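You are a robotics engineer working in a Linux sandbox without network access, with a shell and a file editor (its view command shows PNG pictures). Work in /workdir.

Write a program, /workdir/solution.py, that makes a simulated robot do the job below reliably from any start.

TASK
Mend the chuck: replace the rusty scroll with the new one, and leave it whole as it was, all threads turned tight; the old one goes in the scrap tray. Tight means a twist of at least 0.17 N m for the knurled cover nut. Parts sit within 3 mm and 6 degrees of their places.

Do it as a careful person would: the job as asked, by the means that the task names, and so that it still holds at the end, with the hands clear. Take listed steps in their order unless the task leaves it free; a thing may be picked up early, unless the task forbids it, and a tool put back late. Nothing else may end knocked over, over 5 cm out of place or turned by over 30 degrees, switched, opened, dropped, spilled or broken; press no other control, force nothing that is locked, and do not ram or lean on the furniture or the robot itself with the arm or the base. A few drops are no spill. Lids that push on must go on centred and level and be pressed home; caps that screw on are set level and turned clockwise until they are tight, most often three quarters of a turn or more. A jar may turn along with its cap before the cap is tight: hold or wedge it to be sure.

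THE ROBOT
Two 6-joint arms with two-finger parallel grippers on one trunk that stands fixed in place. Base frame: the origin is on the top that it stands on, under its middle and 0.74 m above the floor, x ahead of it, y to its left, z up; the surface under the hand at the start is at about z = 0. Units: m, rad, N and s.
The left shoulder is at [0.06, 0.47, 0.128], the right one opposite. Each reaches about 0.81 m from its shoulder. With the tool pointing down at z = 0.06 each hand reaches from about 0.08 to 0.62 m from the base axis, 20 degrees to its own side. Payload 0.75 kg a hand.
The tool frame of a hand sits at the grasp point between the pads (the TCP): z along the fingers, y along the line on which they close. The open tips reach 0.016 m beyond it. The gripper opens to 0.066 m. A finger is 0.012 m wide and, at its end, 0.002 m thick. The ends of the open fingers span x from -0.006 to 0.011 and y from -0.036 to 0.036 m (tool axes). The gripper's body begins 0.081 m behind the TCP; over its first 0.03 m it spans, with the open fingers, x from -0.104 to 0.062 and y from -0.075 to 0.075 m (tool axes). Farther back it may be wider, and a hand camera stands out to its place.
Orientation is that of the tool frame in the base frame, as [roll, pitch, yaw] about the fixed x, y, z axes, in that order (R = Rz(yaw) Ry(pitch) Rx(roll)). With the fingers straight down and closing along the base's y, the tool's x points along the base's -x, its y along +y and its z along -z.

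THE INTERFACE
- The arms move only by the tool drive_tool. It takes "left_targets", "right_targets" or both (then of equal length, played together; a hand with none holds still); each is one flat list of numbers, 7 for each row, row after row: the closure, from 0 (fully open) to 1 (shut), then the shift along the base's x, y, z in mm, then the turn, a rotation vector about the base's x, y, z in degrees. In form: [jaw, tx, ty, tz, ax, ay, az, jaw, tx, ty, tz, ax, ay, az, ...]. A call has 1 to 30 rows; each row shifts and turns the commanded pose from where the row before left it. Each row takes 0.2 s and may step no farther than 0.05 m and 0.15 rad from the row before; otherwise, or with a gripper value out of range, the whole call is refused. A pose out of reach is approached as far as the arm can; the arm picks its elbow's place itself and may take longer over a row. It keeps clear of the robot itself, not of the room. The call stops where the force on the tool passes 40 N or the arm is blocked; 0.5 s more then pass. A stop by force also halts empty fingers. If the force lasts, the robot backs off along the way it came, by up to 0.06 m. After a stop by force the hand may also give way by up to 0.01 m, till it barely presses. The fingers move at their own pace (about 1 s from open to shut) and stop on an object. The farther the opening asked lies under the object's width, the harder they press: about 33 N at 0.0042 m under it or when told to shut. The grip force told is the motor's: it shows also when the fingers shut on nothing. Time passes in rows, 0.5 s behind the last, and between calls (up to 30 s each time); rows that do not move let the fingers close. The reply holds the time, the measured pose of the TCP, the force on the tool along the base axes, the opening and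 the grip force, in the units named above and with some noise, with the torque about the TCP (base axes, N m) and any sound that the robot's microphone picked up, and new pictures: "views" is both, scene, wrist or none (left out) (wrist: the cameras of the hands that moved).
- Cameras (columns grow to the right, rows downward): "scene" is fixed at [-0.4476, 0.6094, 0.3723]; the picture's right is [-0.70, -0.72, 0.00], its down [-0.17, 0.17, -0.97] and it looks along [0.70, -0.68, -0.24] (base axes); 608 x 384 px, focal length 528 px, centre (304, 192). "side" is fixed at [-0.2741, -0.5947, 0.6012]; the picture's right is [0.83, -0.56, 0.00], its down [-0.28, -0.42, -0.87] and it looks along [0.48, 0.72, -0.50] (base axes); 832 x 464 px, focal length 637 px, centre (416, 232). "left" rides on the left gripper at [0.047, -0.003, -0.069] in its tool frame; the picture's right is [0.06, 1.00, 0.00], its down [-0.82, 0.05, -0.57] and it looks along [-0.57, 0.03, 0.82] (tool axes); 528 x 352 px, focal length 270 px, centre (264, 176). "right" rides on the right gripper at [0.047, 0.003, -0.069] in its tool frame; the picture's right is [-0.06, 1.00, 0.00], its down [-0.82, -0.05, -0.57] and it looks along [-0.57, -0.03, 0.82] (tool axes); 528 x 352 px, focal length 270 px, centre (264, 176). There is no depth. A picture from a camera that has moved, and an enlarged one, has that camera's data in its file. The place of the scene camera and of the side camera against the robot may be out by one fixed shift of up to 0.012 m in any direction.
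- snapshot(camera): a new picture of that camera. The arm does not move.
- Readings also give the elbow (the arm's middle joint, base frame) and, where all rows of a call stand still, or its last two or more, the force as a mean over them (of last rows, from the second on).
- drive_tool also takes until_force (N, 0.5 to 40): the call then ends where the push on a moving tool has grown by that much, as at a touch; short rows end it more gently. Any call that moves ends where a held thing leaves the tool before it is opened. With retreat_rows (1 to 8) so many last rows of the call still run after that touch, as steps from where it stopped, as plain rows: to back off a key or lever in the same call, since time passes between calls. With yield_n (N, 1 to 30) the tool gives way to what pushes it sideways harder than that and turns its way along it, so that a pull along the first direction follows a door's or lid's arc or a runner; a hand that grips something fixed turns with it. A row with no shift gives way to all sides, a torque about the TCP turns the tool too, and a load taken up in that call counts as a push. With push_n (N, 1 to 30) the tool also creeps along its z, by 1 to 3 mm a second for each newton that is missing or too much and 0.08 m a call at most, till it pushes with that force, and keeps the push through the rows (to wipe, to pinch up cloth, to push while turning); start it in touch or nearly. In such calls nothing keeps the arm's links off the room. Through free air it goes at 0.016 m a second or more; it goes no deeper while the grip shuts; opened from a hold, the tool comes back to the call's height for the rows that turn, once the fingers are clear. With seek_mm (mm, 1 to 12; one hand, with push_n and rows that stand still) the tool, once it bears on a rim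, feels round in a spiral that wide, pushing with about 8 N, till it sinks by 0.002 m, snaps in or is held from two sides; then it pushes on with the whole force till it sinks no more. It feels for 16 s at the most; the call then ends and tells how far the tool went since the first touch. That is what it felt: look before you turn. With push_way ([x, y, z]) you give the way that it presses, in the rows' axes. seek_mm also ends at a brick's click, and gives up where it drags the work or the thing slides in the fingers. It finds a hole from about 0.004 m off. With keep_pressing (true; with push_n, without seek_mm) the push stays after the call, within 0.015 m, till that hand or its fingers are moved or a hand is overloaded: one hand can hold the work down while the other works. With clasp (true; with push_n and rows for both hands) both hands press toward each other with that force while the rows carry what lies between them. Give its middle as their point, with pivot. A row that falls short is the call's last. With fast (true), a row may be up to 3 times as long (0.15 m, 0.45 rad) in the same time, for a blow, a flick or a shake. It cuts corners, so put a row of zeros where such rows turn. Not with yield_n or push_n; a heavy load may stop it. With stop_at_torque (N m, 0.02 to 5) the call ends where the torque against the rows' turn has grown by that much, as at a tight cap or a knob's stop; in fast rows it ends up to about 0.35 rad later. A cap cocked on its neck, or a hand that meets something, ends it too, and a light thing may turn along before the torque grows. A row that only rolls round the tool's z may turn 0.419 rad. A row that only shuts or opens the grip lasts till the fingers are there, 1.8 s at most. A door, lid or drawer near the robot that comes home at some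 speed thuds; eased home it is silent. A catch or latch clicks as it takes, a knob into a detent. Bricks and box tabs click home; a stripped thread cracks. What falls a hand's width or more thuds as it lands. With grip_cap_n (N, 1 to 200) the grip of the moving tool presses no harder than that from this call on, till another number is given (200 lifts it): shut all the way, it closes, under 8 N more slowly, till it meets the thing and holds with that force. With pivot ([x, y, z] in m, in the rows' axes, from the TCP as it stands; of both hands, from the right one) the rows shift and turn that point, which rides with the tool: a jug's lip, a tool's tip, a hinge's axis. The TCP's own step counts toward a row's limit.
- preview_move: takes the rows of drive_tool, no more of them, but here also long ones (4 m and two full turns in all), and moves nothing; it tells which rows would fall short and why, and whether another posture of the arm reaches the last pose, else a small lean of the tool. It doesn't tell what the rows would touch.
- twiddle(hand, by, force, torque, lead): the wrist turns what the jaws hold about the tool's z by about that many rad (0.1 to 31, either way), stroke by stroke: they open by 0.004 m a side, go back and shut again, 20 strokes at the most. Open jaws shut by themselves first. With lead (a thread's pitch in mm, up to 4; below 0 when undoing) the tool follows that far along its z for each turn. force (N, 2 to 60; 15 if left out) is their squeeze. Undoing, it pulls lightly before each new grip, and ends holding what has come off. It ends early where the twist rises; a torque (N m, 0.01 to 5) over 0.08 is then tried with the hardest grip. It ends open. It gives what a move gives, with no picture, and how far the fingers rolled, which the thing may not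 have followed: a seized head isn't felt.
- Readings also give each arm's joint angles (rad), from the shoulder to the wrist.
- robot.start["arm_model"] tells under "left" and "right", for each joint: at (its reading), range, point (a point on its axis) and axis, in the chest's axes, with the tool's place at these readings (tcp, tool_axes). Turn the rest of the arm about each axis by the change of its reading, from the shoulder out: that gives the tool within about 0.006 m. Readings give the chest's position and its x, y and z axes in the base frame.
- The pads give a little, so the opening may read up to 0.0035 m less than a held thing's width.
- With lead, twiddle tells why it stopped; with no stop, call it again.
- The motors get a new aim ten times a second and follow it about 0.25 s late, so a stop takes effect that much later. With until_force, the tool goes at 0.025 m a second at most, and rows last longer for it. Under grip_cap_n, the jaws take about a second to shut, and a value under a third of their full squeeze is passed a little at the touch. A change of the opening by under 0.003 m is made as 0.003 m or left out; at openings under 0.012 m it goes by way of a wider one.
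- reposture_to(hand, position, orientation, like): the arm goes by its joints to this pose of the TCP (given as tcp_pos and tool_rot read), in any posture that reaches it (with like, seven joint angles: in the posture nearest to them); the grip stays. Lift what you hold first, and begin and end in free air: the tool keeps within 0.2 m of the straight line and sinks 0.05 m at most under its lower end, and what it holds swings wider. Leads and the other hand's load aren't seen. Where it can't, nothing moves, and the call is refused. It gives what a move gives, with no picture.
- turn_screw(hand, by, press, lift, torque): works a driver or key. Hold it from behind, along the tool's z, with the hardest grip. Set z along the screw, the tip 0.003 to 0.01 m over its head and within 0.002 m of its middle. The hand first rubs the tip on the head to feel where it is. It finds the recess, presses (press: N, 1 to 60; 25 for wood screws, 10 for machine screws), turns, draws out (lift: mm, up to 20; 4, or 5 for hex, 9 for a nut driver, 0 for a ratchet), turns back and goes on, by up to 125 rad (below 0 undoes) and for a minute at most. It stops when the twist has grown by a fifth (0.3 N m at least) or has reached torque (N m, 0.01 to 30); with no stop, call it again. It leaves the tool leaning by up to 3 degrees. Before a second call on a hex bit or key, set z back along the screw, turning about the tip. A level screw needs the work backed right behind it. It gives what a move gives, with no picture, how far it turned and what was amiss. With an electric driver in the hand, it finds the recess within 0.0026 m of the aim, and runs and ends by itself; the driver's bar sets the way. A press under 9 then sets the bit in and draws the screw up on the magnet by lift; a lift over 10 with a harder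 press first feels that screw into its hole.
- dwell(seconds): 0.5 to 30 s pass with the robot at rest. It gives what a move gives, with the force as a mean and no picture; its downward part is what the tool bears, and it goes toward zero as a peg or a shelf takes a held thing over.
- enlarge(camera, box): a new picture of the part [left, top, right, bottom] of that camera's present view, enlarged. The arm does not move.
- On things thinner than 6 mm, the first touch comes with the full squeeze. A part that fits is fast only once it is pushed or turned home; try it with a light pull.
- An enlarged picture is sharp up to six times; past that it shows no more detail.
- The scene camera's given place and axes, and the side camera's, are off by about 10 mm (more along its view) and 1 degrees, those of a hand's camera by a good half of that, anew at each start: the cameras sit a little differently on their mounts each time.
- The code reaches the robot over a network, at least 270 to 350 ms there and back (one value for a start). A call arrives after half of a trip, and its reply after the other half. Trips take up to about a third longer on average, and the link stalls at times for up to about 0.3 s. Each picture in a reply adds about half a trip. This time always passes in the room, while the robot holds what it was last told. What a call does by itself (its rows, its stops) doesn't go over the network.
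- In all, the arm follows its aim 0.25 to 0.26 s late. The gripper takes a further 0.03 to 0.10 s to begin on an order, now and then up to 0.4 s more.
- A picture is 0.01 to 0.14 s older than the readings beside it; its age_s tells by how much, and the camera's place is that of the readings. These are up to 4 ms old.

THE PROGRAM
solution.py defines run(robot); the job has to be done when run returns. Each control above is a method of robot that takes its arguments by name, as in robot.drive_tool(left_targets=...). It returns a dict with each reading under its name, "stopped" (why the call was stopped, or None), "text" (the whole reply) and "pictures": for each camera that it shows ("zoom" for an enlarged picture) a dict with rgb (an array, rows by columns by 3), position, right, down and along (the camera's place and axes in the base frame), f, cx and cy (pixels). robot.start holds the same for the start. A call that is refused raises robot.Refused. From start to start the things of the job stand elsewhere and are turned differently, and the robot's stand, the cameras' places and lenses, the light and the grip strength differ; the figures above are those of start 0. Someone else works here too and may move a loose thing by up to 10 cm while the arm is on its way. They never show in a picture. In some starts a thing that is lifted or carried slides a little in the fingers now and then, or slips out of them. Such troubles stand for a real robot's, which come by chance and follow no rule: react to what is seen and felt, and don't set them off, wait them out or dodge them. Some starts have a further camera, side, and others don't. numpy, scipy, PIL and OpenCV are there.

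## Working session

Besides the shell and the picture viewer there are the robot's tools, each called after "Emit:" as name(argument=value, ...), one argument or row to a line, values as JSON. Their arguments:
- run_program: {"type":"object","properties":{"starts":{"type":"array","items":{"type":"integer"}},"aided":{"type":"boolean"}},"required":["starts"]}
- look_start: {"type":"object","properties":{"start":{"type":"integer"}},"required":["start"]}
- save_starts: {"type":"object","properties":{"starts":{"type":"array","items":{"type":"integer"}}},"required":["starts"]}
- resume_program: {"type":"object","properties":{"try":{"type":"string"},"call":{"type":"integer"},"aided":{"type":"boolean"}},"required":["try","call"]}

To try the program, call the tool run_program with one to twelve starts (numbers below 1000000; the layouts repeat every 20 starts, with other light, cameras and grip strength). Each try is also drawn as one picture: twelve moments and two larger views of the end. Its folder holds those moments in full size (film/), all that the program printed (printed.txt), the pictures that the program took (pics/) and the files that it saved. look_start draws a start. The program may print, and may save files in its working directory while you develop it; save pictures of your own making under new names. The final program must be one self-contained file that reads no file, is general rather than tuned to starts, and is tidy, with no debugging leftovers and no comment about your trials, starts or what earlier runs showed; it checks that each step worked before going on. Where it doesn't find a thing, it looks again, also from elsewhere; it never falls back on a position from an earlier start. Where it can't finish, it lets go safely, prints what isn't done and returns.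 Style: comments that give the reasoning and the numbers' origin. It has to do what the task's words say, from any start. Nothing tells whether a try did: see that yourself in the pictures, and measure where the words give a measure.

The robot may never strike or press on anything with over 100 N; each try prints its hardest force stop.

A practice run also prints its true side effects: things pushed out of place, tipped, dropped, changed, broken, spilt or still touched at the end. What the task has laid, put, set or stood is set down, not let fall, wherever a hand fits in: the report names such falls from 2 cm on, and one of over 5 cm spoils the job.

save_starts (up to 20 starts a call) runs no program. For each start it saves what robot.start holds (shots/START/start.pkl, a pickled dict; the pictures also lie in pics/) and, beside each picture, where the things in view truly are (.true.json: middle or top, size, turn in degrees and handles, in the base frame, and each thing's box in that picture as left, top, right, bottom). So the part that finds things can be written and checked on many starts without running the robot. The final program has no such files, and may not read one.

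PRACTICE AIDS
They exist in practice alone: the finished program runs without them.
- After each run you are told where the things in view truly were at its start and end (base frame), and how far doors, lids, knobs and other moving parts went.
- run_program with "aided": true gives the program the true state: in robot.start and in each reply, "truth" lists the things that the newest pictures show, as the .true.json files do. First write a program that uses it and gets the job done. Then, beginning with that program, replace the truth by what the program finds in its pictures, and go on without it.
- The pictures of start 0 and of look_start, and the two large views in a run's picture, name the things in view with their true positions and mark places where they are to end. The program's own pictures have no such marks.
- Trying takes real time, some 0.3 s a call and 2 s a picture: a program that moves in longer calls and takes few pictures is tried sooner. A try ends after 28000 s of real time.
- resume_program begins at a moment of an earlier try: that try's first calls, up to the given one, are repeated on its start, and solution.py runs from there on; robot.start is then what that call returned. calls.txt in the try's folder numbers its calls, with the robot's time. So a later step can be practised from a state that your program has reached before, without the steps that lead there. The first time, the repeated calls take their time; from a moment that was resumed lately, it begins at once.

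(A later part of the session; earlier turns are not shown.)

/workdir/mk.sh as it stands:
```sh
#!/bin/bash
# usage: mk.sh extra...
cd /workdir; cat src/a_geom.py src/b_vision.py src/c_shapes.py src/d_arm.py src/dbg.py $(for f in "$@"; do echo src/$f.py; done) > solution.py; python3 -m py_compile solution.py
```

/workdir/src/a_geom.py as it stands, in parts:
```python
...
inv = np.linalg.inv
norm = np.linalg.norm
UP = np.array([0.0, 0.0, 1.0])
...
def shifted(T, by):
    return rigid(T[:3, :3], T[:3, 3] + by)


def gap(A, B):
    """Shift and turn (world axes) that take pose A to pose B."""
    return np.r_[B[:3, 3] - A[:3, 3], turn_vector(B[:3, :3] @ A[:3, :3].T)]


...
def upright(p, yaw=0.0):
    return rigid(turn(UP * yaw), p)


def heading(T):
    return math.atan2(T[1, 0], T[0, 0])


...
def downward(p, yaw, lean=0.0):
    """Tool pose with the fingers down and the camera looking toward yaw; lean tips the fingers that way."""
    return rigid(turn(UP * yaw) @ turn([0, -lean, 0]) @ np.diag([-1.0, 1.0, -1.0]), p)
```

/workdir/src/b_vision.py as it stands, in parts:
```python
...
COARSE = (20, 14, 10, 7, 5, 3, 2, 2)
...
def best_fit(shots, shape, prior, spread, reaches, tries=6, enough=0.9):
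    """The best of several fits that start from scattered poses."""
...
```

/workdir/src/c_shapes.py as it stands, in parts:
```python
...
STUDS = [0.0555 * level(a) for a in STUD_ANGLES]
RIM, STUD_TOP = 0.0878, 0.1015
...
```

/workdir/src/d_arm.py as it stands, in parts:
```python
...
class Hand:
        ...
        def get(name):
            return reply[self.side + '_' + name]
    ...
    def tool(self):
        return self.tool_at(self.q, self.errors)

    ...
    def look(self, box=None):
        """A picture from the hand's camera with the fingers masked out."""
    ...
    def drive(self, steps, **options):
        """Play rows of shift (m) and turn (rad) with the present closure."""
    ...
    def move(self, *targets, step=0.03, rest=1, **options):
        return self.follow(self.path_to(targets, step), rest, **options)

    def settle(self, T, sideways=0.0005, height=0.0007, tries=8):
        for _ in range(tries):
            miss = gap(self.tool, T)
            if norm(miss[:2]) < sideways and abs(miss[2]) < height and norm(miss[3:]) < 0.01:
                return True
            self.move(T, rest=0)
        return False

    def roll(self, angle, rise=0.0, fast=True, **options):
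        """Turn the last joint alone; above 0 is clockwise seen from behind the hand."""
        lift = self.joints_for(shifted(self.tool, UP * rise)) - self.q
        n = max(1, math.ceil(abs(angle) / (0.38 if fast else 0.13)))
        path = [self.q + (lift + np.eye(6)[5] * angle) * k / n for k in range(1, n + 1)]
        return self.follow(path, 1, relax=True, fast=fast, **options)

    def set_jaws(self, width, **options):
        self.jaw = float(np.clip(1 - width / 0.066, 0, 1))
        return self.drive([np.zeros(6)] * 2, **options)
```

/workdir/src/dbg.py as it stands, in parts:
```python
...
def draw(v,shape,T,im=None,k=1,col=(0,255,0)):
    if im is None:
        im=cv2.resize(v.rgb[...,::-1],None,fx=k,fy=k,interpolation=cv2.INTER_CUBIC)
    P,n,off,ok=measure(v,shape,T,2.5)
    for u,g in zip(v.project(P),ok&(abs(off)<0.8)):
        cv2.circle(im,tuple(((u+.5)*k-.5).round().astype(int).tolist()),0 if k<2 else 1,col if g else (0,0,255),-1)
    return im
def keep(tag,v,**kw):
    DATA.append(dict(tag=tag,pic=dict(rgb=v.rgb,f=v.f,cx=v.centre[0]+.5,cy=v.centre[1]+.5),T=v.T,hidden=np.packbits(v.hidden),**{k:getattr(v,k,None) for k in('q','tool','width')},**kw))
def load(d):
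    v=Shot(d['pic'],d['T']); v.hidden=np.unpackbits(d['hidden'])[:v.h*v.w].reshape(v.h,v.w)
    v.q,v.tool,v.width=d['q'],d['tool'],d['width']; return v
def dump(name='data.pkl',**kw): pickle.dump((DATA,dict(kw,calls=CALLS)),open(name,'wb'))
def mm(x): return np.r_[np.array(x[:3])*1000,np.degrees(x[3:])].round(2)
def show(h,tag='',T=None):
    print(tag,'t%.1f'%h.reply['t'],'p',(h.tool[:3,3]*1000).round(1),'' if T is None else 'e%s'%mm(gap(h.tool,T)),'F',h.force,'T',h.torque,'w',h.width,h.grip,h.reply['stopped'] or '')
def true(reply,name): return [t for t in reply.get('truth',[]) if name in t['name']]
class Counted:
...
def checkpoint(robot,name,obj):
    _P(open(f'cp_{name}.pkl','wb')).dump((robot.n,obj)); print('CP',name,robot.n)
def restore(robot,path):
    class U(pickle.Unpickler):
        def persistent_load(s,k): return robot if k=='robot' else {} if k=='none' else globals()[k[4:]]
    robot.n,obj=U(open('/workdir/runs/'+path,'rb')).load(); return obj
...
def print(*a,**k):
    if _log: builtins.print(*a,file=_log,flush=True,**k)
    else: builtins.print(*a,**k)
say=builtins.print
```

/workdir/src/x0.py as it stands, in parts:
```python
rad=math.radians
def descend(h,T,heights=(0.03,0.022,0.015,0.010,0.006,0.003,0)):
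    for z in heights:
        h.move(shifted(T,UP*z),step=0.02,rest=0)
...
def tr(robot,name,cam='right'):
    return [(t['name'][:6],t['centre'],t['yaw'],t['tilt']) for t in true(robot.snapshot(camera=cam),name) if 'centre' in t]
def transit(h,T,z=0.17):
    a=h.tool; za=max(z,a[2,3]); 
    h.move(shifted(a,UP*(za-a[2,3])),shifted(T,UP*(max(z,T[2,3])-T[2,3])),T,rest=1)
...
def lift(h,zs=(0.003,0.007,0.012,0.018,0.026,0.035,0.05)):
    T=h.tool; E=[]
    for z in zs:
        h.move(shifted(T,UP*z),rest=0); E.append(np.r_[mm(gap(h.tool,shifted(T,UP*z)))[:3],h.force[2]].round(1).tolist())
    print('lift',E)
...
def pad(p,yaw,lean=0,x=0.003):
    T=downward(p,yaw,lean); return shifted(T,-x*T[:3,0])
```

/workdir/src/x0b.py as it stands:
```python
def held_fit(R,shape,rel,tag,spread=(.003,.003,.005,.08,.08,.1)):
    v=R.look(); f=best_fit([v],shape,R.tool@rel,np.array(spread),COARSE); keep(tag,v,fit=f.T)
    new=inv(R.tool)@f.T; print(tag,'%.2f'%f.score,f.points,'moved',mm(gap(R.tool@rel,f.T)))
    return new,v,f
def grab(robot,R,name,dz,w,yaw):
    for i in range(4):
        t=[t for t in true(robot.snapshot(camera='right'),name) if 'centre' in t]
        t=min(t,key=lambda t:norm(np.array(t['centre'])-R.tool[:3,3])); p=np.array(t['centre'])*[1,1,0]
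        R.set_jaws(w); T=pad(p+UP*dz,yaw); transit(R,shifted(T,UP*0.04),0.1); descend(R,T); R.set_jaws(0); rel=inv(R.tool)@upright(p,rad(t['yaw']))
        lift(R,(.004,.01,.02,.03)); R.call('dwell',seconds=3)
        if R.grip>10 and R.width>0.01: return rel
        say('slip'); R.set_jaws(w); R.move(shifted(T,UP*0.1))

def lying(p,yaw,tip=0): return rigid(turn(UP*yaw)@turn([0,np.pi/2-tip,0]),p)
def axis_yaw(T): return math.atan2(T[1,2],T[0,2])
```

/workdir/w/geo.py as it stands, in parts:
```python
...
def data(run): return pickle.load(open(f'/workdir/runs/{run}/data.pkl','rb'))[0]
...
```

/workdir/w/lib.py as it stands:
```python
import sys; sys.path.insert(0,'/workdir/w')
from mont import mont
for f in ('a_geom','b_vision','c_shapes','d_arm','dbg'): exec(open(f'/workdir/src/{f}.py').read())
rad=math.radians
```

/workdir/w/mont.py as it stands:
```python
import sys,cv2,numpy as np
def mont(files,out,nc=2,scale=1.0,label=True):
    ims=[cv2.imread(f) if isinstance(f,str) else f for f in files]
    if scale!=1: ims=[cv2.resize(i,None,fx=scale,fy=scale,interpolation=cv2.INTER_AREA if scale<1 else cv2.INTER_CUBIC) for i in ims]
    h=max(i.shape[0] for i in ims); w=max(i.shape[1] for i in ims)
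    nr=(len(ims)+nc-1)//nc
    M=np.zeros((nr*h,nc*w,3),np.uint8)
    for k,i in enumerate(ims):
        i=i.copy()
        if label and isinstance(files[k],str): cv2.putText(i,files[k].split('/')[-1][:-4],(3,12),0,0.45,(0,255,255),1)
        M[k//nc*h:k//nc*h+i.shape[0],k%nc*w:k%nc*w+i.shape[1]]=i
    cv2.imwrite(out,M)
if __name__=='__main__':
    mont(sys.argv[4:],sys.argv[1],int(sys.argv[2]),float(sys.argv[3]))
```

View /workdir/w/a.png

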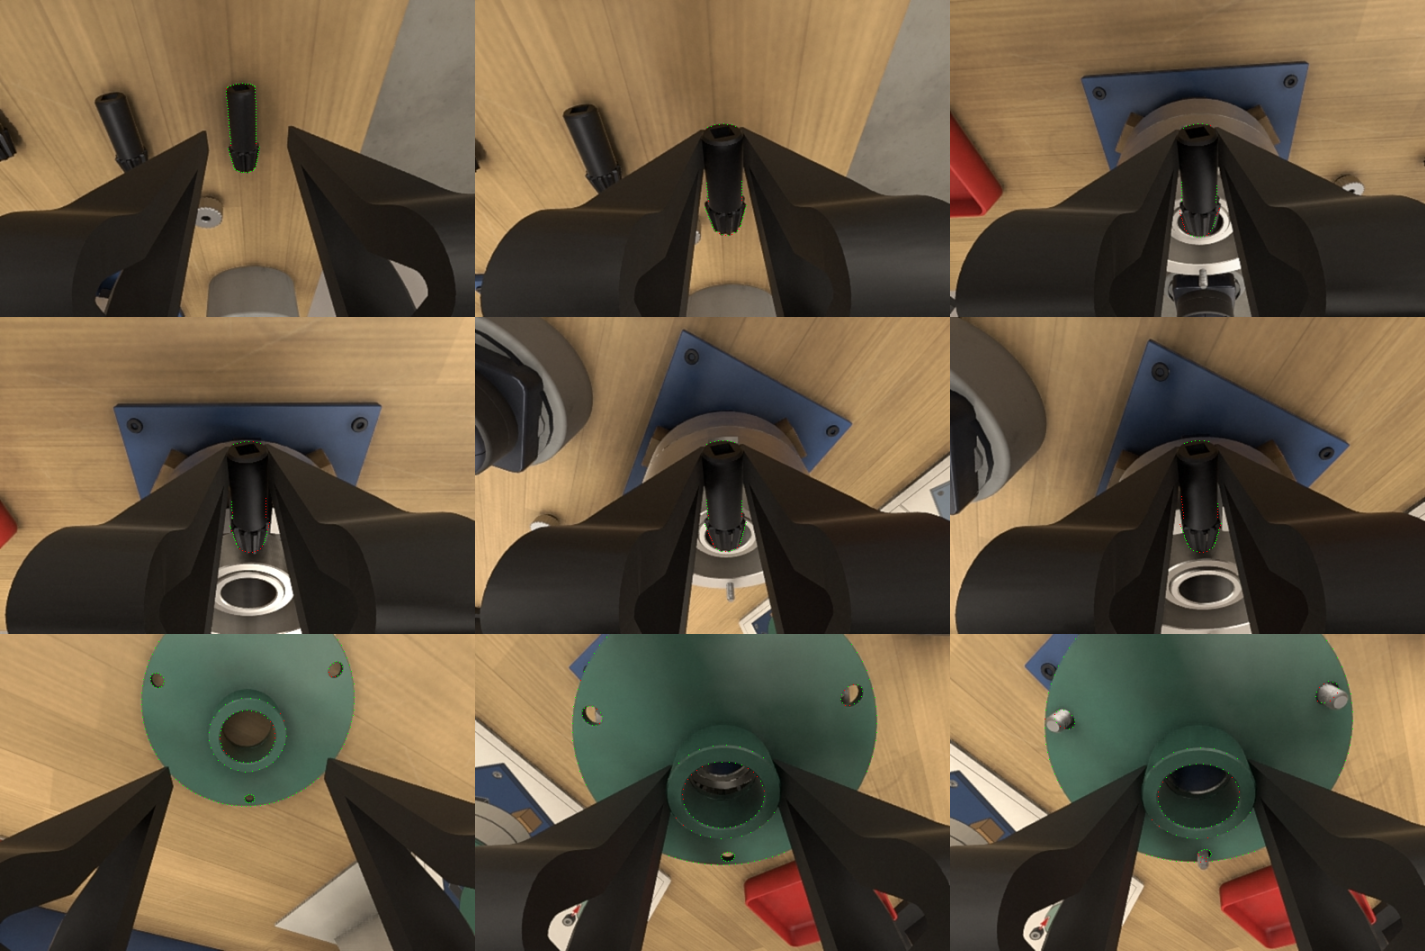

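```bash
cd /workdir && cat > src/x12.py <<'EOF'
def near(robot,R,name):
    t=[t for t in true(robot.snapshot(camera='right'),name) if 'centre' in t]
    t=min(t,key=lambda t:norm(np.array(t['centre'])-R.tool[:3,3])); return t['centre'],t['yaw'],t['tilt']
def run(robot):
    robot=Counted(robot); R,L,C,rel=restore(robot,'023_start0/cp_cover.pkl'); c=C[:3,3]
    rel,v,f=held_fit(R,cover_outline,rel,'cheld')
    want=upright(c+[0,0,STUD_TOP+0.004])@inv(rel); R.move(shifted(want,UP*0.01)); R.settle(want,0.0004,0.0015)
    R.drive([np.zeros(6)]*10,push_n=10,seek_mm=4); R.set_jaws(0.066); R.move(shifted(R.tool,UP*0.06)); say(tr(robot,'back cover'))
    checkpoint(robot,'closed',(R,L,C))
    for k,p in enumerate(([.031,-.152,0],[.076,-.152,0],[.121,-.149,0])):
        P=upright(p); R.set_jaws(0.04); T=pad(P[:3,3]+UP*0.020,rad(0),x=0); transit(R,shifted(T,UP*0.04),0.15)
        v=R.look(); f=best_fit([v],nut_outline,P,np.array([.005,.005,.001,.01,.01,.001]),COARSE); keep('nut',v,fit=f.T); print('nut','%.2f'%f.score,mm(gap(P,f.T))); P=f.T
        T=pad(P[:3,3]+UP*0.020,0,x=0); descend(R,T); R.settle(T,0.0005,0.0015); R.set_jaws(0); rel=inv(R.tool)@P; lift(R,(.004,.01,.03)); rel,v,f=held_fit(R,nut_outline,rel,'nheld',(.002,.002,.004,.03,.03,.001)); print(rel[:3,3]*1000)
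        s=c+STUDS[k]
        transit(R,downward(s+UP*0.15,rad(77)),0.15); R.roll(-2.8-R.q[5])
        rel,v,f=held_fit(R,nut_outline,rel,'nheld',(.001,.001,.002,.01,.01,.001)); print(rel[:3,3]*1000)
        want=downward(s+UP*(STUD_TOP+0.003),heading(R.tool)+np.pi); want=shifted(want,-want[:3,:3]@rel[:3,3]); R.move(shifted(want,UP*0.01)); R.settle(want,0.0004,0.0015)
        say('start',mm(gap(upright(s+UP*STUD_TOP),R.tool@rel))[:3],near(robot,R,'nut')); t0=R.reply['t']
        if k==0: checkpoint(robot,'nut',(R,L,C,rel))
        r=R.drive([np.zeros(6)]*10,push_n=6,seek_mm=3); say('  ','%.0fs'%(r['t']-t0),(r['stopped'] or '')[30:70],R.force,R.grip,mm(gap(upright(s+UP*STUD_TOP),R.tool@rel))[:3],near(robot,R,'nut'))
        keep('nseek',R.look(),fit=R.tool@rel)
        for i in range(10):
            q0=R.q[5]; r=R.roll(2.8-R.q[5],-0.001,fast=False,stop_at_torque=0.3); show(R,'stroke %.2f'%(R.q[5]-q0)); print(near(robot,R,'nut'))
            z=R.tool[2,3]; R.set_jaws(0.04)
            if r['stopped']: break
            R.roll(-2.8-R.q[5]); R.settle(downward(s+UP*z,heading(R.tool)+np.pi),0.0008,0.0015); R.set_jaws(0)
        say(k,i,r['stopped'],near(robot,R,'nut'))
        R.move(shifted(R.tool,UP*0.04))
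    dump()
EOF
./mk.sh x0 x0b x12
```

```text
(no output)
```

Emit:
resume_program(
  try="023_start0",
  call=685,
  aided=true,
)

```text
start 0: the program ran to its end; ended at 1871 s after 368 calls; force stops 5, the hardest at 64 N; side effects: none; picture: runs/024_start0/film.png
truly, at the start (base frame, m): new scroll middle [0.262, -0.243, 0.016], turned 164.0 degrees; green back cover middle [0.17, 0.0, 0.1], turned -90.0 degrees; bevel pinion middle [0.226, 0.0, 0.077], turned 89.0 degrees; bevel pinion middle [0.142, 0.049, 0.077], turned -150.0 degrees; bevel pinion middle [0.142, -0.049, 0.077], turned 151.0 degrees; knurled cover nut middle [0.198, -0.048, 0.1], turned -90.0 degrees; knurled cover nut middle [0.198, 0.048, 0.1], turned -90.0 degrees; knurled cover nut middle [0.114, 0.0, 0.1], turned -90.0 degrees; scrap top [0.2, 0.28, 0.004], turned -90.0 degrees; leaflet middle [0.44, -0.061, 0.133], turned -91.0 degrees; scrap tray middle [0.2, 0.28, 0.016], turned -90.0 degrees
truly, at the end (base frame, m): new scroll middle [0.17, 0.0, 0.071], turned 164.0 degrees; green back cover middle [0.17, 0.001, 0.1], turned -90.0 degrees; bevel pinion middle [0.225, 0.0, 0.077], turned 93.0 degrees; bevel pinion middle [0.142, 0.048, 0.077], turned -151.0 degrees; bevel pinion middle [0.143, -0.048, 0.077], turned 148.0 degrees; knurled cover nut middle [0.198, 0.048, 0.1], turned -93.0 degrees; knurled cover nut middle [0.114, 0.0, 0.1], turned -91.0 degrees; knurled cover nut middle [0.119, -0.143, 0.011], turned 63.0 degrees; rusty scroll middle [0.22, -0.579, 0.016], turned -150.0 degrees; scrap top [0.2, 0.28, 0.004], turned -90.0 degrees; leaflet middle [0.44, -0.061, 0.133], turned -91.0 degrees; scrap tray middle [0.2, 0.28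, 0.016], turned -90.0 degrees; box of nitrile gloves middle [0.53, 0.48, 0.033], turned -85.0 degrees
[('green ', [0.17, -0.001, 0.1], -90.0, 0)]
start [0.26 1.12 6.08] ([0.197, 0.049, 0.115], -60.0, 0)
   18s  [ 0.96 -1.59  7.74] 32.8 [ 0.57  0.67 -3.96] ([0.198, 0.048, 0.106], -59.0, 0)
0 7 stopped in row 17 (right hand): the held thing left the tool; the commanded pose is now the measured one ([0.198, 0.048, 0.1], -94.0, 0)
start [ 0.25 -0.26  3.14] ([0.115, -0.001, 0.113], -60.0, 0)
   8s : it sank and bears again, or is held fr [ 0.43 -0.37  6.63] 32.8 [ 0.39  2.03 -3.58] ([0.114, 0.0, 0.106], -60.0, 0)
1 8 stopped in row 17 (right hand): the held thing left the tool; the commanded pose is now the measured one ([0.114, 0.0, 0.1], -91.0, 0)
start [-0.76 -0.83  2.93] ([0.114, 0.0, 0.1], -91.0, 0)
   18s  [1.06 0.36 8.11] 25.7 [-2.92 -4.82 -4.18] ([0.114, 0.0, 0.1], -91.0, 0)
2 9 None ([0.114, 0.0, 0.1], -91.0, 0)
```

```bash
cd /workdir && cut -c1-200 runs/024_start0/log.txt | head -70; python3 - <<'EOF'
exec(open('/workdir/w/lib.py').read())
D,kw=pickle.load(open('runs/024_start0/data.pkl','rb'))
print([d['tag'] for d in D])
mont([draw(load(d),nut_outline,d['fit']) for d in [D[i] for i in (1,2,3,4,5,6,9,10,11)]],'w/a.png',3,0.9)
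EOF
```

```text
cheld 0.85 157 moved [ 0.    0.   -0.02 -0.09 -0.04 -0.16]
CP closed 699
nut 0.92 [-1.39  1.8   0.63  0.04 -0.08  0.  ]
lift [[-0.3, 1.0, 1.5, -3.6], [-0.6, -0.0, 0.4, -5.6], [0.4, 0.6, -0.8, -4.7]]
nheld 0.63 75 moved [-0.45 -0.03 -0.11  0.21  0.1   0.  ]
[-0.2463 -0.0627 18.8823]
nheld 0.40 75 moved [ 0.12 -0.06 -0.04  0.03  0.01  0.  ]
[-0.2199  0.0649 18.9252]
CP nut 727
stroke 5.62 t1149.9 p [197.8  48.5 114.9]  F [ -1.2 -11.3   1.1] T [ 0.13 -0.16  0.14] w 0.0226 32.9 
([0.198, 0.048, 0.105], -20.0, 0)
stroke 5.61 t1170.2 p [198.   49.7 114.6]  F [1.  4.6 5.6] T [-0.22 -0.05  0.14] w 0.0226 32.7 
([0.198, 0.048, 0.104], 33.0, 0)
stroke 5.59 t1190.8 p [198.   49.1 113.8]  F [-0.2 -2.8  3. ] T [-0.07  0.06  0.11] w 0.0226 33.4 
([0.198, 0.048, 0.103], 73.0, 0)
stroke 5.59 t1218.2 p [198.3  45.8 111.5]  F [ 3.4 10.2  5. ] T [-0.13  0.21  0.1 ] w 0.0226 33.1 
([0.198, 0.048, 0.102], 112.0, 0)
stroke 5.58 t1238.6 p [198.2  47.5 110.8]  F [4.2 9.  4.5] T [-0.17  0.33  0.11] w 0.0226 33.1 
([0.198, 0.048, 0.102], 152.0, 0)
stroke 5.59 t1260.0 p [198.2  47.7 109.9]  F [ 3.8 13.7  3.1] T [-0.17  0.01  0.14] w 0.0226 33.3 
([0.198, 0.048, 0.101], -167.0, 0)
stroke 5.57 t1282.8 p [197.8  50.3 108.5]  F [ 0.  -0.4 -1.8] T [0.09 0.05 0.4 ] w 0.0226 33.3 
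([0.198, 0.048, 0.1], -92.0, 0)
stroke 1.92 t1303.9 p [209.9  33.6 109.8]  F [1.1 4.3 1.6] T [-0.09  0.03 -0.09] w 0.0 25.7 stopped in row 17 (right hand): the held thing left the tool; the commanded pose is now the measured one
([0.198, 0.048, 0.1], -94.0, 0)
nut 0.88 [-1.21  0.9   0.39  0.02 -0.04  0.  ]
lift [[-0.1, 1.8, 1.5, -3.7], [-0.8, -0.0, -0.5, -4.3], [-0.6, 1.0, -0.4, -4.3]]
nheld 0.61 74 moved [ 0.03 -0.27 -0.08 -0.38  0.18  0.  ]
[ 0.4408 -0.1413 18.6792]
nheld 0.68 74 moved [ 0.02  0.02  0.09  0.02 -0.05 -0.  ]
[ 0.4727 -0.1358 18.5892]
stroke 5.60 t1361.1 p [114.4   1.3 115.1]  F [-0.8 -5.3  4.3] T [ 0.07 -0.19  0.09] w 0.0226 33.1 
([0.115, 0.0, 0.105], -22.0, 0)
stroke 5.60 t1381.7 p [114.8  -0.1 112.5]  F [-0.9 -3.9 -0.2] T [0.18 0.03 0.08] w 0.0226 32.9 
([0.115, 0.0, 0.104], 18.0, 0)
stroke 5.60 t1400.9 p [114.3   1.4 109.7]  F [0.9 0.5 3.1] T [-0.17  0.18  0.08] w 0.0226 32.8 
([0.114, 0.0, 0.103], 58.0, 0)
stroke 5.59 t1426.5 p [114.6   0.6 109. ]  F [ 0.1 -2.4  1.3] T [-0.05 -0.1   0.08] w 0.023 32.8 
([0.115, 0.0, 0.102], 98.0, 0)
stroke 5.60 t1449.0 p [115.1  -1.7 109.1]  F [0.  2.6 7.5] T [-0.2  -0.04  0.12] w 0.0226 32.8 
([0.115, 0.0, 0.102], 139.0, 0)
stroke 5.58 t1470.4 p [114.5   1.6 109.1]  F [0.9 3.2 5.8] T [-0.2   0.21  0.08] w 0.0226 33.3 
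([0.114, 0.0, 0.101], 176.0, 0)
stroke 5.59 t1499.9 p [112.9  11.4 109.6]  F [ 0.3 12.2  0.4] T [0.1  0.15 0.38] w 0.0187 33.1 
([0.114, 0.0, 0.1], -83.0, 0)
stroke 2.85 t1521.7 p [ 97.8   0.  114.4]  F [-5.6 -5.5  0.6] T [ 0.06 -0.05  0.1 ] w 0.0 25.6 
([0.114, 0.0, 0.1], -91.0, 0)
stroke 2.05 t1539.0 p [129.4 -10.5 113.7]  F [ 0.3 -0.4  0.1] T [ 0.06 -0.09  0.  ] w 0.0 25.2 stopped in row 17 (right hand): the held thing left the tool; the commanded pose is now the measured one
([0.114, 0.0, 0.1], -91.0, 0)
nut 0.85 [-0.89  0.75 -0.04 -0.01  0.05 -0.  ]
lift [[0.4, 1.6, 1.6, -5.7], [-0.8, -0.0, 0.5, -4.7], [0.2, 0.2, 0.1, -3.9]]
nheld 0.75 77 moved [-0.07  1.06  0.21 -0.33 -0.14 -0.  ]
[-0.0853 -0.2035 20.3731]
nheld 0.00 0 moved [0. 0. 0. 0. 0. 0.]
[-0.0853 -0.2035 20.3731]
stroke 5.74 t1617.9 p [188.6 -61.7 109.3]  F [-1.6 -6.3 -0.6] T [ 0.1  -0.03  0.08] w 0.0 25.6 
([0.114, 0.0, 0.1], -91.0, 0)
stroke 5.61 t1647.7 p [197.6 -46.4 108.8]  F [1.9 2.8 4.1] T [-0.17  0.04  0.32] w 0.0055 33.0 
([0.198, 0.048, 0.1], -93.0, 0)
stroke 5.59 t1671.0 p [197.7 -46.7 108.9]  F [1.5 1.5 0.3] T [ 0.11 -0.19  0.24] w 0.0055 33.4 
([0.198, 0.048, 0.1], -93.0, 0)
stroke 5.58 t1695.2 p [197.7 -46.4 108.9]  F [2.5 6.6 2.6] T [-0.18 -0.04  0.28] w 0.0055 33.1 
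([0.198, 0.048, 0.1], -93.0, 0)
stroke 5.59 t1723.6 p [197.7 -48.5 108.7]  F [1.9 5.  3.6] T [-0.27  0.02  0.2 ] w 0.0055 33.0 
([0.198, 0.048, 0.1], -93.0, 0)
stroke 5.59 t1748.3 p [197.8 -41.5 109.4]  F [ 3.7 10.3 -0.5] T [ 0.02 -0.06  0.14] w 0.0016 33.1 
([0.198, 0.048, 0.1], -93.0, 0)
stroke 5.59 t1779.0 p [198.  -44.6 109. ]  F [ 2.   6.  -0.9] T [-0.02  0.07  0.22] w 0.0051 33.2 
([0.198, 0.048, 0.1], -93.0, 0)
stroke 5.57 t1802.5 p [197.8 -46.  109. ]  F [2.7 6.8 2.2] T [-0.1   0.04  0.27] w 0.0055 33.0 
['cheld', 'nut', 'nheld', 'nheld', 'nseek', 'nut', 'nheld', 'nheld', 'nseek', 'nut', 'nheld', 'nheld', 'nseek']
```

View /workdir/w/a.png

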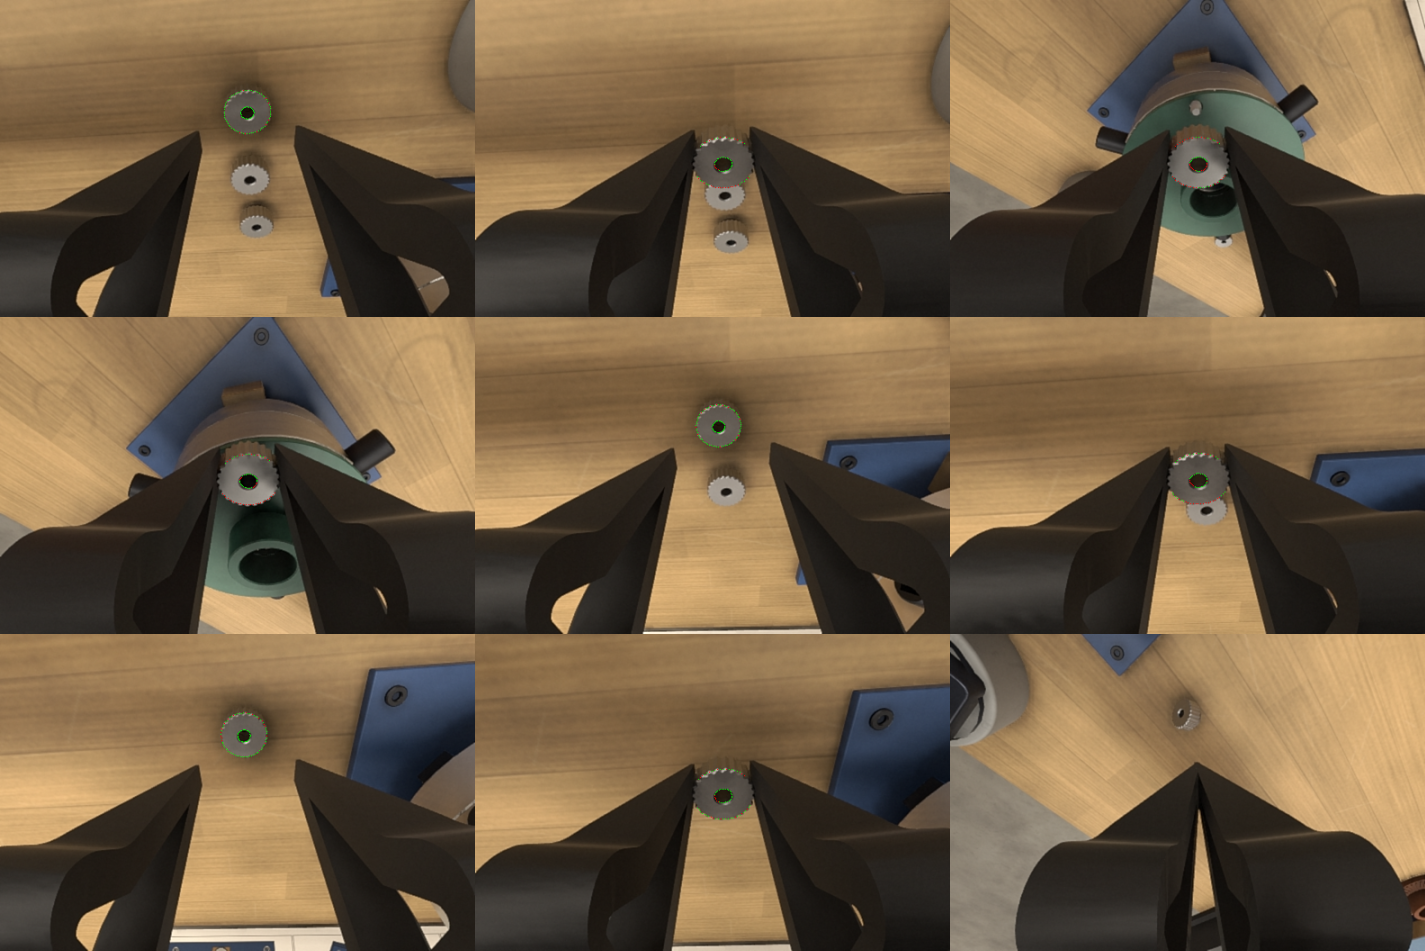

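```bash
cd /workdir && python3 - <<'EOF'
s=open('src/x12.py').read()
open('src/x0b.py','a').write(s[:s.index('def run(')])
import pickle
D,kw=pickle.load(open('runs/024_start0/data.pkl','rb'))
ks=set()
for n,k,r in kw['calls']: ks|=set(r)
print(ks)
for n,k,r in kw['calls']:
    if any('sound' in x or 'hear' in x for x in r): print(r['t'],{x:r[x] for x in r if 'sound' in x or 'hear' in x})
EOF
cat > src/x13.py <<'EOF'
def run(robot):
    robot=Counted(robot); R,L,C,rel=restore(robot,'024_start0/cp_nut.pkl'); c=C[:3,3]; s=c+STUDS[0]
    r=R.drive([np.zeros(6)]*10,push_n=6,seek_mm=3); say(near(robot,R,'nut')); z=R.tool[2,3]; tot=0
    def regrip(q=-2.8):
        R.set_jaws(0.04); R.roll(q-R.q[5]); R.settle(downward(s+UP*(z-tot/6283),heading(R.tool)+np.pi),0.0008,0.0015); R.set_jaws(0)
    for i in range(6):
        q0=R.q[5]; r=R.roll(2.8-R.q[5],-0.001,fast=i%2==1,stop_at_torque=0.12); tot+=R.q[5]-q0; show(R,'stroke %.2f'%(R.q[5]-q0)); print(near(robot,R,'nut'))
        regrip()
    checkpoint(robot,'near',(R,L,C,z,tot))
    R.roll(3.4,fast=False); out=[]
    def step(a):
        R.roll(a,fast=False); n=near(robot,R,'nut'); e=R.tool[:3,3]-s
        out.append([np.degrees(R.q[5]),n[1],R.torque[2]*100,e[0]*1000,e[1]*1000,R.width*1000,R.force[0],R.force[1]])
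    for i in range(26): step(0.07)
    print(np.array(out).round(1)); out=[]
    regrip(0)
    for i in range(8): step(0.05)
    print(np.array(out).round(1)); out=[]
    regrip(0)
    for i in range(16): step(-0.05)
    print(np.array(out).round(1)); out=[]
    dump()
EOF
./mk.sh x0 x0b x13
```

```text
{'left_elbow', 'stopped in row 1 (right hand)', 'left_ft_force', 'left_torque', 'left_tcp_pos', 'left_tool_rot', 'left_joint angles', 'chest position', 'stopped in row 10 (right hand)', 'stopped in row 6 (right hand)', 'right_elbow', 'left_mean force', 'stopped', "right joints allow a turn about the tool's z of", 'left_gripper_force', 'right_tool_rot', 'right_gripper_width', 'heard', 'taken', 'stopped in row 17 (right hand)', 'left_gripper_width', 'the right tool went since the first touch', 'right_gripper_force', 'right_joint angles', 'stops so far', 'right_torque', 'chest axes', 't', 'right_ft_force', 'right_tcp_pos', 'stopped in row 3 (right hand)', 'right_mean force'}
1573.7 {'heard': 'thud'}
```

Emit:
resume_program(
  try="024_start0",
  call=727,
  aided=true,
)

```text
start 0: the program ran to its end; ended at 1404 s after 197 calls; force stops 10, the hardest at 54 N; side effects: sc nut0 is still touched; picture: runs/025_start0/film.png
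truly, at the start (base frame, m): new scroll middle [0.262, -0.243, 0.016], turned 164.0 degrees; green back cover middle [0.17, 0.0, 0.1], turned -90.0 degrees; bevel pinion middle [0.226, 0.0, 0.077], turned 89.0 degrees; bevel pinion middle [0.142, 0.049, 0.077], turned -150.0 degrees; bevel pinion middle [0.142, -0.049, 0.077], turned 151.0 degrees; knurled cover nut middle [0.198, -0.048, 0.1], turned -90.0 degrees; knurled cover nut middle [0.198, 0.048, 0.1], turned -90.0 degrees; knurled cover nut middle [0.114, 0.0, 0.1], turned -90.0 degrees; scrap top [0.2, 0.28, 0.004], turned -90.0 degrees; leaflet middle [0.44, -0.061, 0.133], turned -91.0 degrees; scrap tray middle [0.2, 0.28, 0.016], turned -90.0 degrees
truly, at the end (base frame, m): new scroll middle [0.17, 0.0, 0.071], turned 164.0 degrees; green back cover middle [0.171, 0.0, 0.1], turned -90.0 degrees; bevel pinion middle [0.225, 0.0, 0.077], turned 93.0 degrees; bevel pinion middle [0.142, 0.048, 0.077], turned -151.0 degrees; bevel pinion middle [0.143, -0.048, 0.077], turned 148.0 degrees; knurled cover nut middle [0.198, 0.048, 0.103], turned 152.0 degrees; knurled cover nut middle [0.076, -0.152, 0.008], turned 61.0 degrees; knurled cover nut middle [0.121, -0.149, 0.008], turned 51.0 degrees; rusty scroll middle [0.22, -0.579, 0.016], turned -150.0 degrees; scrap top [0.2, 0.28, 0.004], turned -90.0 degrees; scrap tray middle [0.2, 0.28, 0.016], turned -90.0 degrees; leaflet middle [0.44, -0.061, 0.133], turned -91.0 degrees; box of nitrile gloves middle [0.53, 0.48, 0.033], turned -85.0 degrees
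([0.198, 0.048, 0.106], -59.0, 0)
```

```bash
cd /workdir && cut -c1-200 runs/025_start0/log.txt
```

```text
stroke 5.60 t1152.1 p [197.9  48.4 114.3]  F [ 0.6 -3.6 12.5] T [-0.4   0.14  0.13] w 0.0226 32.9 
([0.198, 0.048, 0.105], -13.0, 0)
stroke 5.50 t1175.1 p [157.2  45.5 109.2]  F [ -3.5 -12.3   3.5] T [ 0.1  -0.05  0.07] w 0.0 25.8 
([0.198, 0.048, 0.105], 38.0, 0)
stroke 5.67 t1204.3 p [151.   46.1 109.2]  F [1.3 6.7 8.5] T [-0.11  0.    0.11] w 0.0 25.4 
([0.198, 0.048, 0.105], -46.0, 0)
stroke 5.67 t1227.3 p [180.   58.1 115.9]  F [-4.9  0.4  2.2] T [ 0.17 -0.1   0.08] w 0.0 24.4 
([0.198, 0.048, 0.105], 38.0, 0)
stroke 5.60 t1252.1 p [198.1  49.1 114.4]  F [ 4.8 10.5  5.3] T [-0.18  0.1   0.12] w 0.0226 32.5 
([0.198, 0.048, 0.104], 32.0, 0)
stroke 5.59 t1273.7 p [198.3  47.9 112.3]  F [0.8 2.4 0.2] T [-0.1   0.22  0.1 ] w 0.0226 32.9 
([0.198, 0.048, 0.103], 72.0, 0)
CP near 801
[[  38.6 -126.     8.     0.6    0.6   22.6   -2.6  -11.3]
 [  42.7 -130.    13.     0.6    0.6   22.6   -2.6   -9.5]
 [  46.6 -134.     9.     0.6    0.6   22.6   -2.9  -11.2]
 [  50.9 -138.     8.     0.7    0.7   22.6   -1.2   -5.2]
 [  54.9 -142.     8.     0.7    0.5   22.6   -3.4  -12.6]
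 [  59.  -146.     8.     0.7    0.5   22.6   -4.2  -13. ]
 [  63.1 -151.    10.     0.7    0.6   22.6   -3.4  -12. ]
 [  67.3 -155.     8.     0.7    0.5   22.6   -2.6   -8.5]
 [  71.5 -159.    10.     0.8    0.5   22.6   -0.3   -1.2]
 [  75.9 -163.     6.     0.8    0.5   22.6   -1.6   -8.1]
 [  80.1 -168.     6.     0.8    0.4   22.6   -2.5   -9.9]
 [  84.3 -172.     9.     0.7    0.4   22.6   -4.5  -14.1]
 [  88.4 -176.    10.     0.7    0.4   22.6   -0.8   -5.1]
 [  92.6  180.    11.     0.7    0.4   22.6   -2.5   -8.6]
 [  97.1  175.    11.     0.6    0.4   22.6   -4.3  -12.3]
 [ 101.2  171.    10.     0.6    0.4   22.6   -2.6   -7.7]
 [ 105.6  167.     7.     0.6    0.4   22.6   -2.7   -6.9]
 [ 109.7  162.     7.     0.7    0.4   22.6   -4.7  -12.4]
 [ 113.8  158.     4.     0.7    0.3   22.6   -4.2  -13.1]
 [ 117.7  154.    12.     0.5    0.3   22.6   -4.5  -12.8]
 [ 121.9  150.    11.     0.5    0.3   22.6   -4.   -10.8]
 [ 126.2  146.    11.     0.4    0.3   22.6   -4.1  -14.2]
 [ 130.2  142.    11.     0.4    0.4   22.6   -4.7  -16.3]
 [ 134.4  137.    10.     0.4    0.3   22.6   -4.7  -15.8]
 [ 138.5  133.    12.     0.4    0.5   22.6   -2.4  -11.1]
 [ 142.6  129.     9.     0.3    0.4   22.6   -4.7  -18.4]]
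[[  2.7 127.    8.   -0.5  -1.4  22.6   2.6   6.1]
 [  5.6 124.   14.   -0.6  -1.4  22.6   2.6   5.5]
 [  8.4 121.    9.   -0.7  -1.3  22.6   1.6   6.2]
 [ 11.2 118.   10.   -0.7  -1.3  22.6   1.3   5.5]
 [ 13.9 115.   13.   -0.8  -1.1  22.6   1.9   6.1]
 [ 16.6 113.   16.   -0.8  -1.1  22.6   1.4   7.2]
 [ 19.6 110.   25.   -0.9  -1.1  22.6   1.    2.4]
 [ 22.5 107.   25.   -0.9  -0.9  22.6   2.6   6.7]]
[[ -2.1 109.   -9.    0.1  -0.   22.6   1.6   6.5]
 [ -5.1 112.  -14.    0.1  -0.2  22.6   0.3   3.5]
 [ -8.  115.   -9.    0.1  -0.2  22.6  -0.1   3.2]
 [-11.1 118.  -10.    0.2  -0.3  22.6   3.3  12.6]
 [-13.9 120.  -14.    0.2  -0.2  22.6   2.3  10. ]
 [-16.7 123.  -10.    0.2  -0.1  22.6   3.   11. ]
 [-19.7 126.   -9.    0.2  -0.2  22.6   1.    5.2]
 [-22.8 129.   -9.    0.3  -0.1  22.6  -0.6   4.1]
 [-25.8 132.   -9.    0.3  -0.2  22.6  -0.4   2.1]
 [-28.8 135.  -12.    0.3  -0.1  22.6   0.6   4.4]
 [-31.7 138.  -12.    0.3  -0.2  22.6   0.1  -1. ]
 [-34.6 141.  -11.    0.4  -0.1  22.6   2.6  12. ]
 [-37.5 144.  -12.    0.4  -0.2  22.6   2.9  11.1]
 [-40.4 147.  -11.    0.5  -0.1  22.6   3.   11.6]
 [-43.4 150.   -9.    0.5  -0.2  22.6   2.4  11.3]
 [-46.3 152.  -10.    0.5  -0.1  22.6   2.5  10.9]]
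```

```bash
cd /workdir && cat > w/calls.py <<'EOF'
exec(open('/workdir/w/lib.py').read())
D,kw=pickle.load(open(f'/workdir/runs/{sys.argv[1]}/data.pkl','rb'))
t0,t1=float(sys.argv[2]),float(sys.argv[3]); s=sys.argv[4] if len(sys.argv)>4 else 'right'
for n,k,r in kw['calls']:
    if n in('snapshot','enlarge') or not t0<=r['t']<=t1: continue
    rows=np.array(k.get(s+'_targets',[0]*7)).reshape(-1,7)
    print('%.1f'%r['t'],len(rows),'j%.2f'%rows[-1,0],rows[:,1:].sum(0).round(1),{a:b for a,b in k.items() if 'targets' not in a and b} or '',(np.array(r[s+'_tcp_pos'])*1000).round(1),'q5',r[s+'_joint angles'][6],'F',r[s+'_ft_force'],'Tz',r[s+'_torque'][2],'w',r[s+'_gripper_width'],r[s+'_gripper_force'],(r['stopped'] or '')[11:90],r.get('heard',''))
EOF
python3 w/calls.py 025_start0 1150 1206
```

```text
1152.1 15 j1.00 [  -0.1    0.    -0.3   -7.5    2.7 -101.9] {'stop_at_torque': 0.12} [198.7  40.3 118.7] q5 2.798 F [0.6, -3.6, 12.5] Tz 0.13 w 0.0226 32.9  
1154.0 2 j0.39 [0. 0. 0. 0. 0. 0.]  [195.4  48.1 117.7] q5 2.803 F [-1.3, -6.3, -0.3] Tz 0.09 w 0.0398 0.0  
1158.1 16 j0.39 [  1.6   1.   -3.3  26.1 -13.3 319.7] {'fast': True} [164.9  38.  114.6] q5 -2.669 F [-2.0, -8.1, -1.9] Tz 0.03 w 0.0441 0.1 row 16 (right hand): the force on the tool passed its limit at 54 N (the readin 
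1159.3 2 j0.39 [33.  -0.9  4.7  3.3 -3.1 -0.4]  [165.8  37.7 114.5] q5 -2.693 F [-8.5, 3.1, 5.2] Tz -0.48 w 0.0398 0.0  
1160.5 2 j0.39 [32.9  1.9  5.3  2.6 -2.6 -1.6]  [165.8  38.1 114.4] q5 -2.698 F [-21.5, -18.7, 3.7] Tz -1.0 w 0.0402 0.5  
1161.9 2 j0.39 [32.9  1.4  5.4  2.4 -2.5 -1.9]  [164.5  37.3 114.5] q5 -2.7 F [0.6, 4.4, 4.0] Tz -0.05 w 0.0402 0.3 row 2 (right hand): the force on the tool passed its limit at 50 N (the reading 
1163.1 2 j0.39 [34.1  2.2  5.3  2.5 -2.6 -2.1]  [164.8  37.7 114.4] q5 -2.7 F [-15.0, -21.3, -2.1] Tz -0.55 w 0.0398 0.2  
1164.4 2 j0.39 [33.8  1.8  5.4  2.6 -2.6 -2.1]  [164.1  37.7 114.5] q5 -2.7 F [2.4, 6.5, 4.3] Tz -0.05 w 0.0402 1.3 row 2 (right hand): the force on the tool passed its limit at 40 N (the reading 
1165.7 2 j0.39 [34.6  1.7  5.4  2.6 -2.6 -2.2]  [164.8  38.  114.4] q5 -2.7 F [-12.5, -17.8, -2.2] Tz -0.54 w 0.0398 0.1  
1166.9 2 j0.39 [33.9  1.4  5.4  2.5 -2.6 -2.1]  [164.7  38.9 114.4] q5 -2.7 F [-21.6, -22.0, 1.8] Tz -0.86 w 0.0398 0.5  
1168.3 2 j0.39 [34.   0.7  5.4  2.4 -2.6 -2.1]  [163.3  38.6 114.6] q5 -2.7 F [0.1, 3.3, 2.2] Tz -0.05 w 0.0402 0.3 row 2 (right hand): the force on the tool passed its limit at 54 N (the reading 
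1169.9 2 j1.00 [0. 0. 0. 0. 0. 0.]  [163.8  39.4 114.5] q5 -2.7 F [-0.1, 1.5, 0.8] Tz 0.0 w 0.0 26.5  
1175.1 16 j1.00 [  -3.4   -2.   -10.1  -38.9   -2.6 -312.9] {'fast': True, 'stop_at_torque': 0.12} [158.   37.1 113.9] q5 2.805 F [-3.5, -12.3, 3.5] Tz 0.07 w 0.0 25.8  
1177.4 2 j0.39 [0. 0. 0. 0. 0. 0.]  [149.   39.6 114.5] q5 2.808 F [-4.0, -5.1, 5.2] Tz 0.08 w 0.0398 0.1  
1181.5 16 j0.39 [ -2.   -2.4   0.6  36.3   8.  319.4] {'fast': True} [145.7  36.4 114.6] q5 -2.793 F [-4.3, -5.0, 6.4] Tz -0.11 w 0.0398 0.0  
1182.7 2 j0.39 [53.5  3.2  3.1  3.9 -3.  -0.4]  [158.7  37.7 113.9] q5 -2.843 F [-20.2, -33.5, 5.5] Tz -1.03 w 0.0398 0.2  
1184.0 2 j0.39 [40.1  1.8  9.6  3.4 -2.5 -2. ]  [157.6  37.5 114.2] q5 -2.845 F [0.2, 4.5, 2.7] Tz -0.15 w 0.0402 0.7 row 2 (right hand): the force on the tool passed its limit at 46 N (the reading 
1185.3 2 j0.39 [41.2  2.  -0.1  2.4 -2.2 -2.2]  [157.9  37.9 114.1] q5 -2.85 F [-17.0, -29.4, -0.2] Tz -0.9 w 0.0398 0.0  
1186.6 2 j0.39 [40.9  1.6  9.5  3.3 -2.7 -2.4]  [157.2  37.7 114.4] q5 -2.852 F [0.8, 4.4, 2.0] Tz -0.05 w 0.0402 0.6 row 2 (right hand): the force on the tool passed its limit at 40 N (the reading 
1187.8 2 j0.39 [41.7  1.9 -0.2  2.3 -2.5 -2.6]  [157.7  38.1 114.3] q5 -2.854 F [-15.5, -22.3, 1.5] Tz -0.72 w 0.0398 0.1  
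1189.3 2 j0.39 [41.   1.4  9.1  3.2 -2.7 -2.6]  [156.7  38.1 114.7] q5 -2.854 F [0.3, 4.5, 3.3] Tz -0.08 w 0.0402 0.7 row 2 (right hand): the force on the tool passed its limit at 44 N (the reading 
1190.5 2 j0.39 [42.1  1.3 -0.4  2.1 -2.7 -2.6]  [157.2  38.5 114.5] q5 -2.854 F [-15.1, -18.9, 1.0] Tz -0.76 w 0.0394 0.0  
1192.0 2 j0.39 [41.5  0.9  9.1  3.1 -2.9 -2.6]  [154.9  41.4 115.1] q5 -2.861 F [0.3, 4.3, 0.7] Tz 0.07 w 0.0402 0.0 row 2 (right hand): the force on the tool passed its limit at 42 N (the reading 
1193.6 2 j1.00 [0. 0. 0. 0. 0. 0.]  [155.1  39.6 114.9] q5 -2.859 F [-1.5, -5.5, -1.0] Tz 0.07 w 0.0 25.5  
1200.5 30 j1.00 [  -3.2   -2.1   -5.4  -28.6   -2.8 -219.4] {'stop_at_torque': 0.12} [154.7  37.6 113.5] q5 1.007 F [-0.8, -1.2, 2.0] Tz 0.12 w 0.0 25.9  
1204.3 15 j1.00 [  -0.1    0.    -0.3  -12.9   -1.5 -102.4] {'stop_at_torque': 0.12} [151.9  37.7 114.1] q5 2.805 F [1.3, 6.7, 8.5] Tz 0.11 w 0.0 25.4  
```

```bash
cd /workdir && cat > src/x13.py <<'EOF'
def run(robot):
    robot=Counted(robot); R,L,C,rel=restore(robot,'024_start0/cp_nut.pkl'); c=C[:3,3]; s=c+STUDS[0]
    r=R.drive([np.zeros(6)]*10,push_n=6,seek_mm=3); say(near(robot,R,'nut')); z=R.tool[2,3]; tot=0
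    def regrip(q=-2.8):
        p0=R.tool[:3,3]; R.set_jaws(0.042); p1=R.tool[:3,3]; P=lambda dz:downward(s+UP*(z-tot/6283+dz),heading(R.tool)+np.pi)
        R.move(P(0.003),P(0.024),rest=0); R.roll(q-R.q[5]); p2=R.tool[:3,3]; T=P(0); descend(R,T,(0.02,0.012,0.006,0.003,0)); p3=R.tool[:3,3]; R.set_jaws(0)
        print('   regrip',*[((p-s)*1000).round(1) for p in (p0,p1,p2,p3,R.tool[:3,3])],R.force)
    for i in range(6):
        q0=R.q[5]; r=R.roll(2.8-R.q[5],-0.001,fast=i%2==1,stop_at_torque=0.12); tot+=R.q[5]-q0; show(R,'stroke %.2f'%(R.q[5]-q0)); print(near(robot,R,'nut'))
        regrip()
    checkpoint(robot,'near',(R,L,C,z,tot))
    R.roll(3.4,fast=False); out=[]
    def step(a):
        R.roll(a,fast=False); n=near(robot,R,'nut'); e=R.tool[:3,3]-s
        out.append([np.degrees(R.q[5]),n[1],R.torque[2]*100,e[0]*1000,e[1]*1000,R.width*1000,R.force[0],R.force[1]])
    for i in range(26): step(0.07)
    print(np.array(out).round(1)); out=[]
    regrip(0)
    for i in range(8): step(0.05)
    print(np.array(out).round(1)); out=[]
    regrip(0)
    for i in range(16): step(-0.05)
    print(np.array(out).round(1)); out=[]
    dump()
EOF
./mk.sh x0 x0b x13
```

```text
(no output)
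```

Emit:
resume_program(
  try="024_start0",
  call=727,
  aided=true,
)

```text
start 0: the program ran to its end; ended at 1390 s after 190 calls; force stops 0; side effects: sc nut0 is still touched; picture: runs/026_start0/film.png
truly, at the start (base frame, m): new scroll middle [0.262, -0.243, 0.016], turned 164.0 degrees; green back cover middle [0.17, 0.0, 0.1], turned -90.0 degrees; bevel pinion middle [0.226, 0.0, 0.077], turned 89.0 degrees; bevel pinion middle [0.142, 0.049, 0.077], turned -150.0 degrees; bevel pinion middle [0.142, -0.049, 0.077], turned 151.0 degrees; knurled cover nut middle [0.198, -0.048, 0.1], turned -90.0 degrees; knurled cover nut middle [0.198, 0.048, 0.1], turned -90.0 degrees; knurled cover nut middle [0.114, 0.0, 0.1], turned -90.0 degrees; scrap top [0.2, 0.28, 0.004], turned -90.0 degrees; leaflet middle [0.44, -0.061, 0.133], turned -91.0 degrees; scrap tray middle [0.2, 0.28, 0.016], turned -90.0 degrees
truly, at the end (base frame, m): green back cover middle [0.169, -0.001, 0.1], turned -90.0 degrees; bevel pinion middle [0.225, 0.0, 0.077], turned 93.0 degrees; bevel pinion middle [0.142, 0.048, 0.077], turned -151.0 degrees; bevel pinion middle [0.143, -0.048, 0.077], turned 148.0 degrees; knurled cover nut middle [0.198, 0.048, 0.1], turned -55.0 degrees; knurled cover nut middle [0.076, -0.152, 0.008], turned 61.0 degrees; knurled cover nut middle [0.121, -0.149, 0.008], turned 51.0 degrees; rusty scroll middle [0.22, -0.579, 0.016], turned -150.0 degrees; scrap top [0.2, 0.28, 0.004], turned -90.0 degrees; scrap tray middle [0.2, 0.28, 0.016], turned -90.0 degrees; leaflet middle [0.44, -0.061, 0.133], turned -91.0 degrees; box of nitrile gloves middle [0.53, 0.48, 0.033], turned -85.0 degrees
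([0.198, 0.048, 0.106], -59.0, 0)
```

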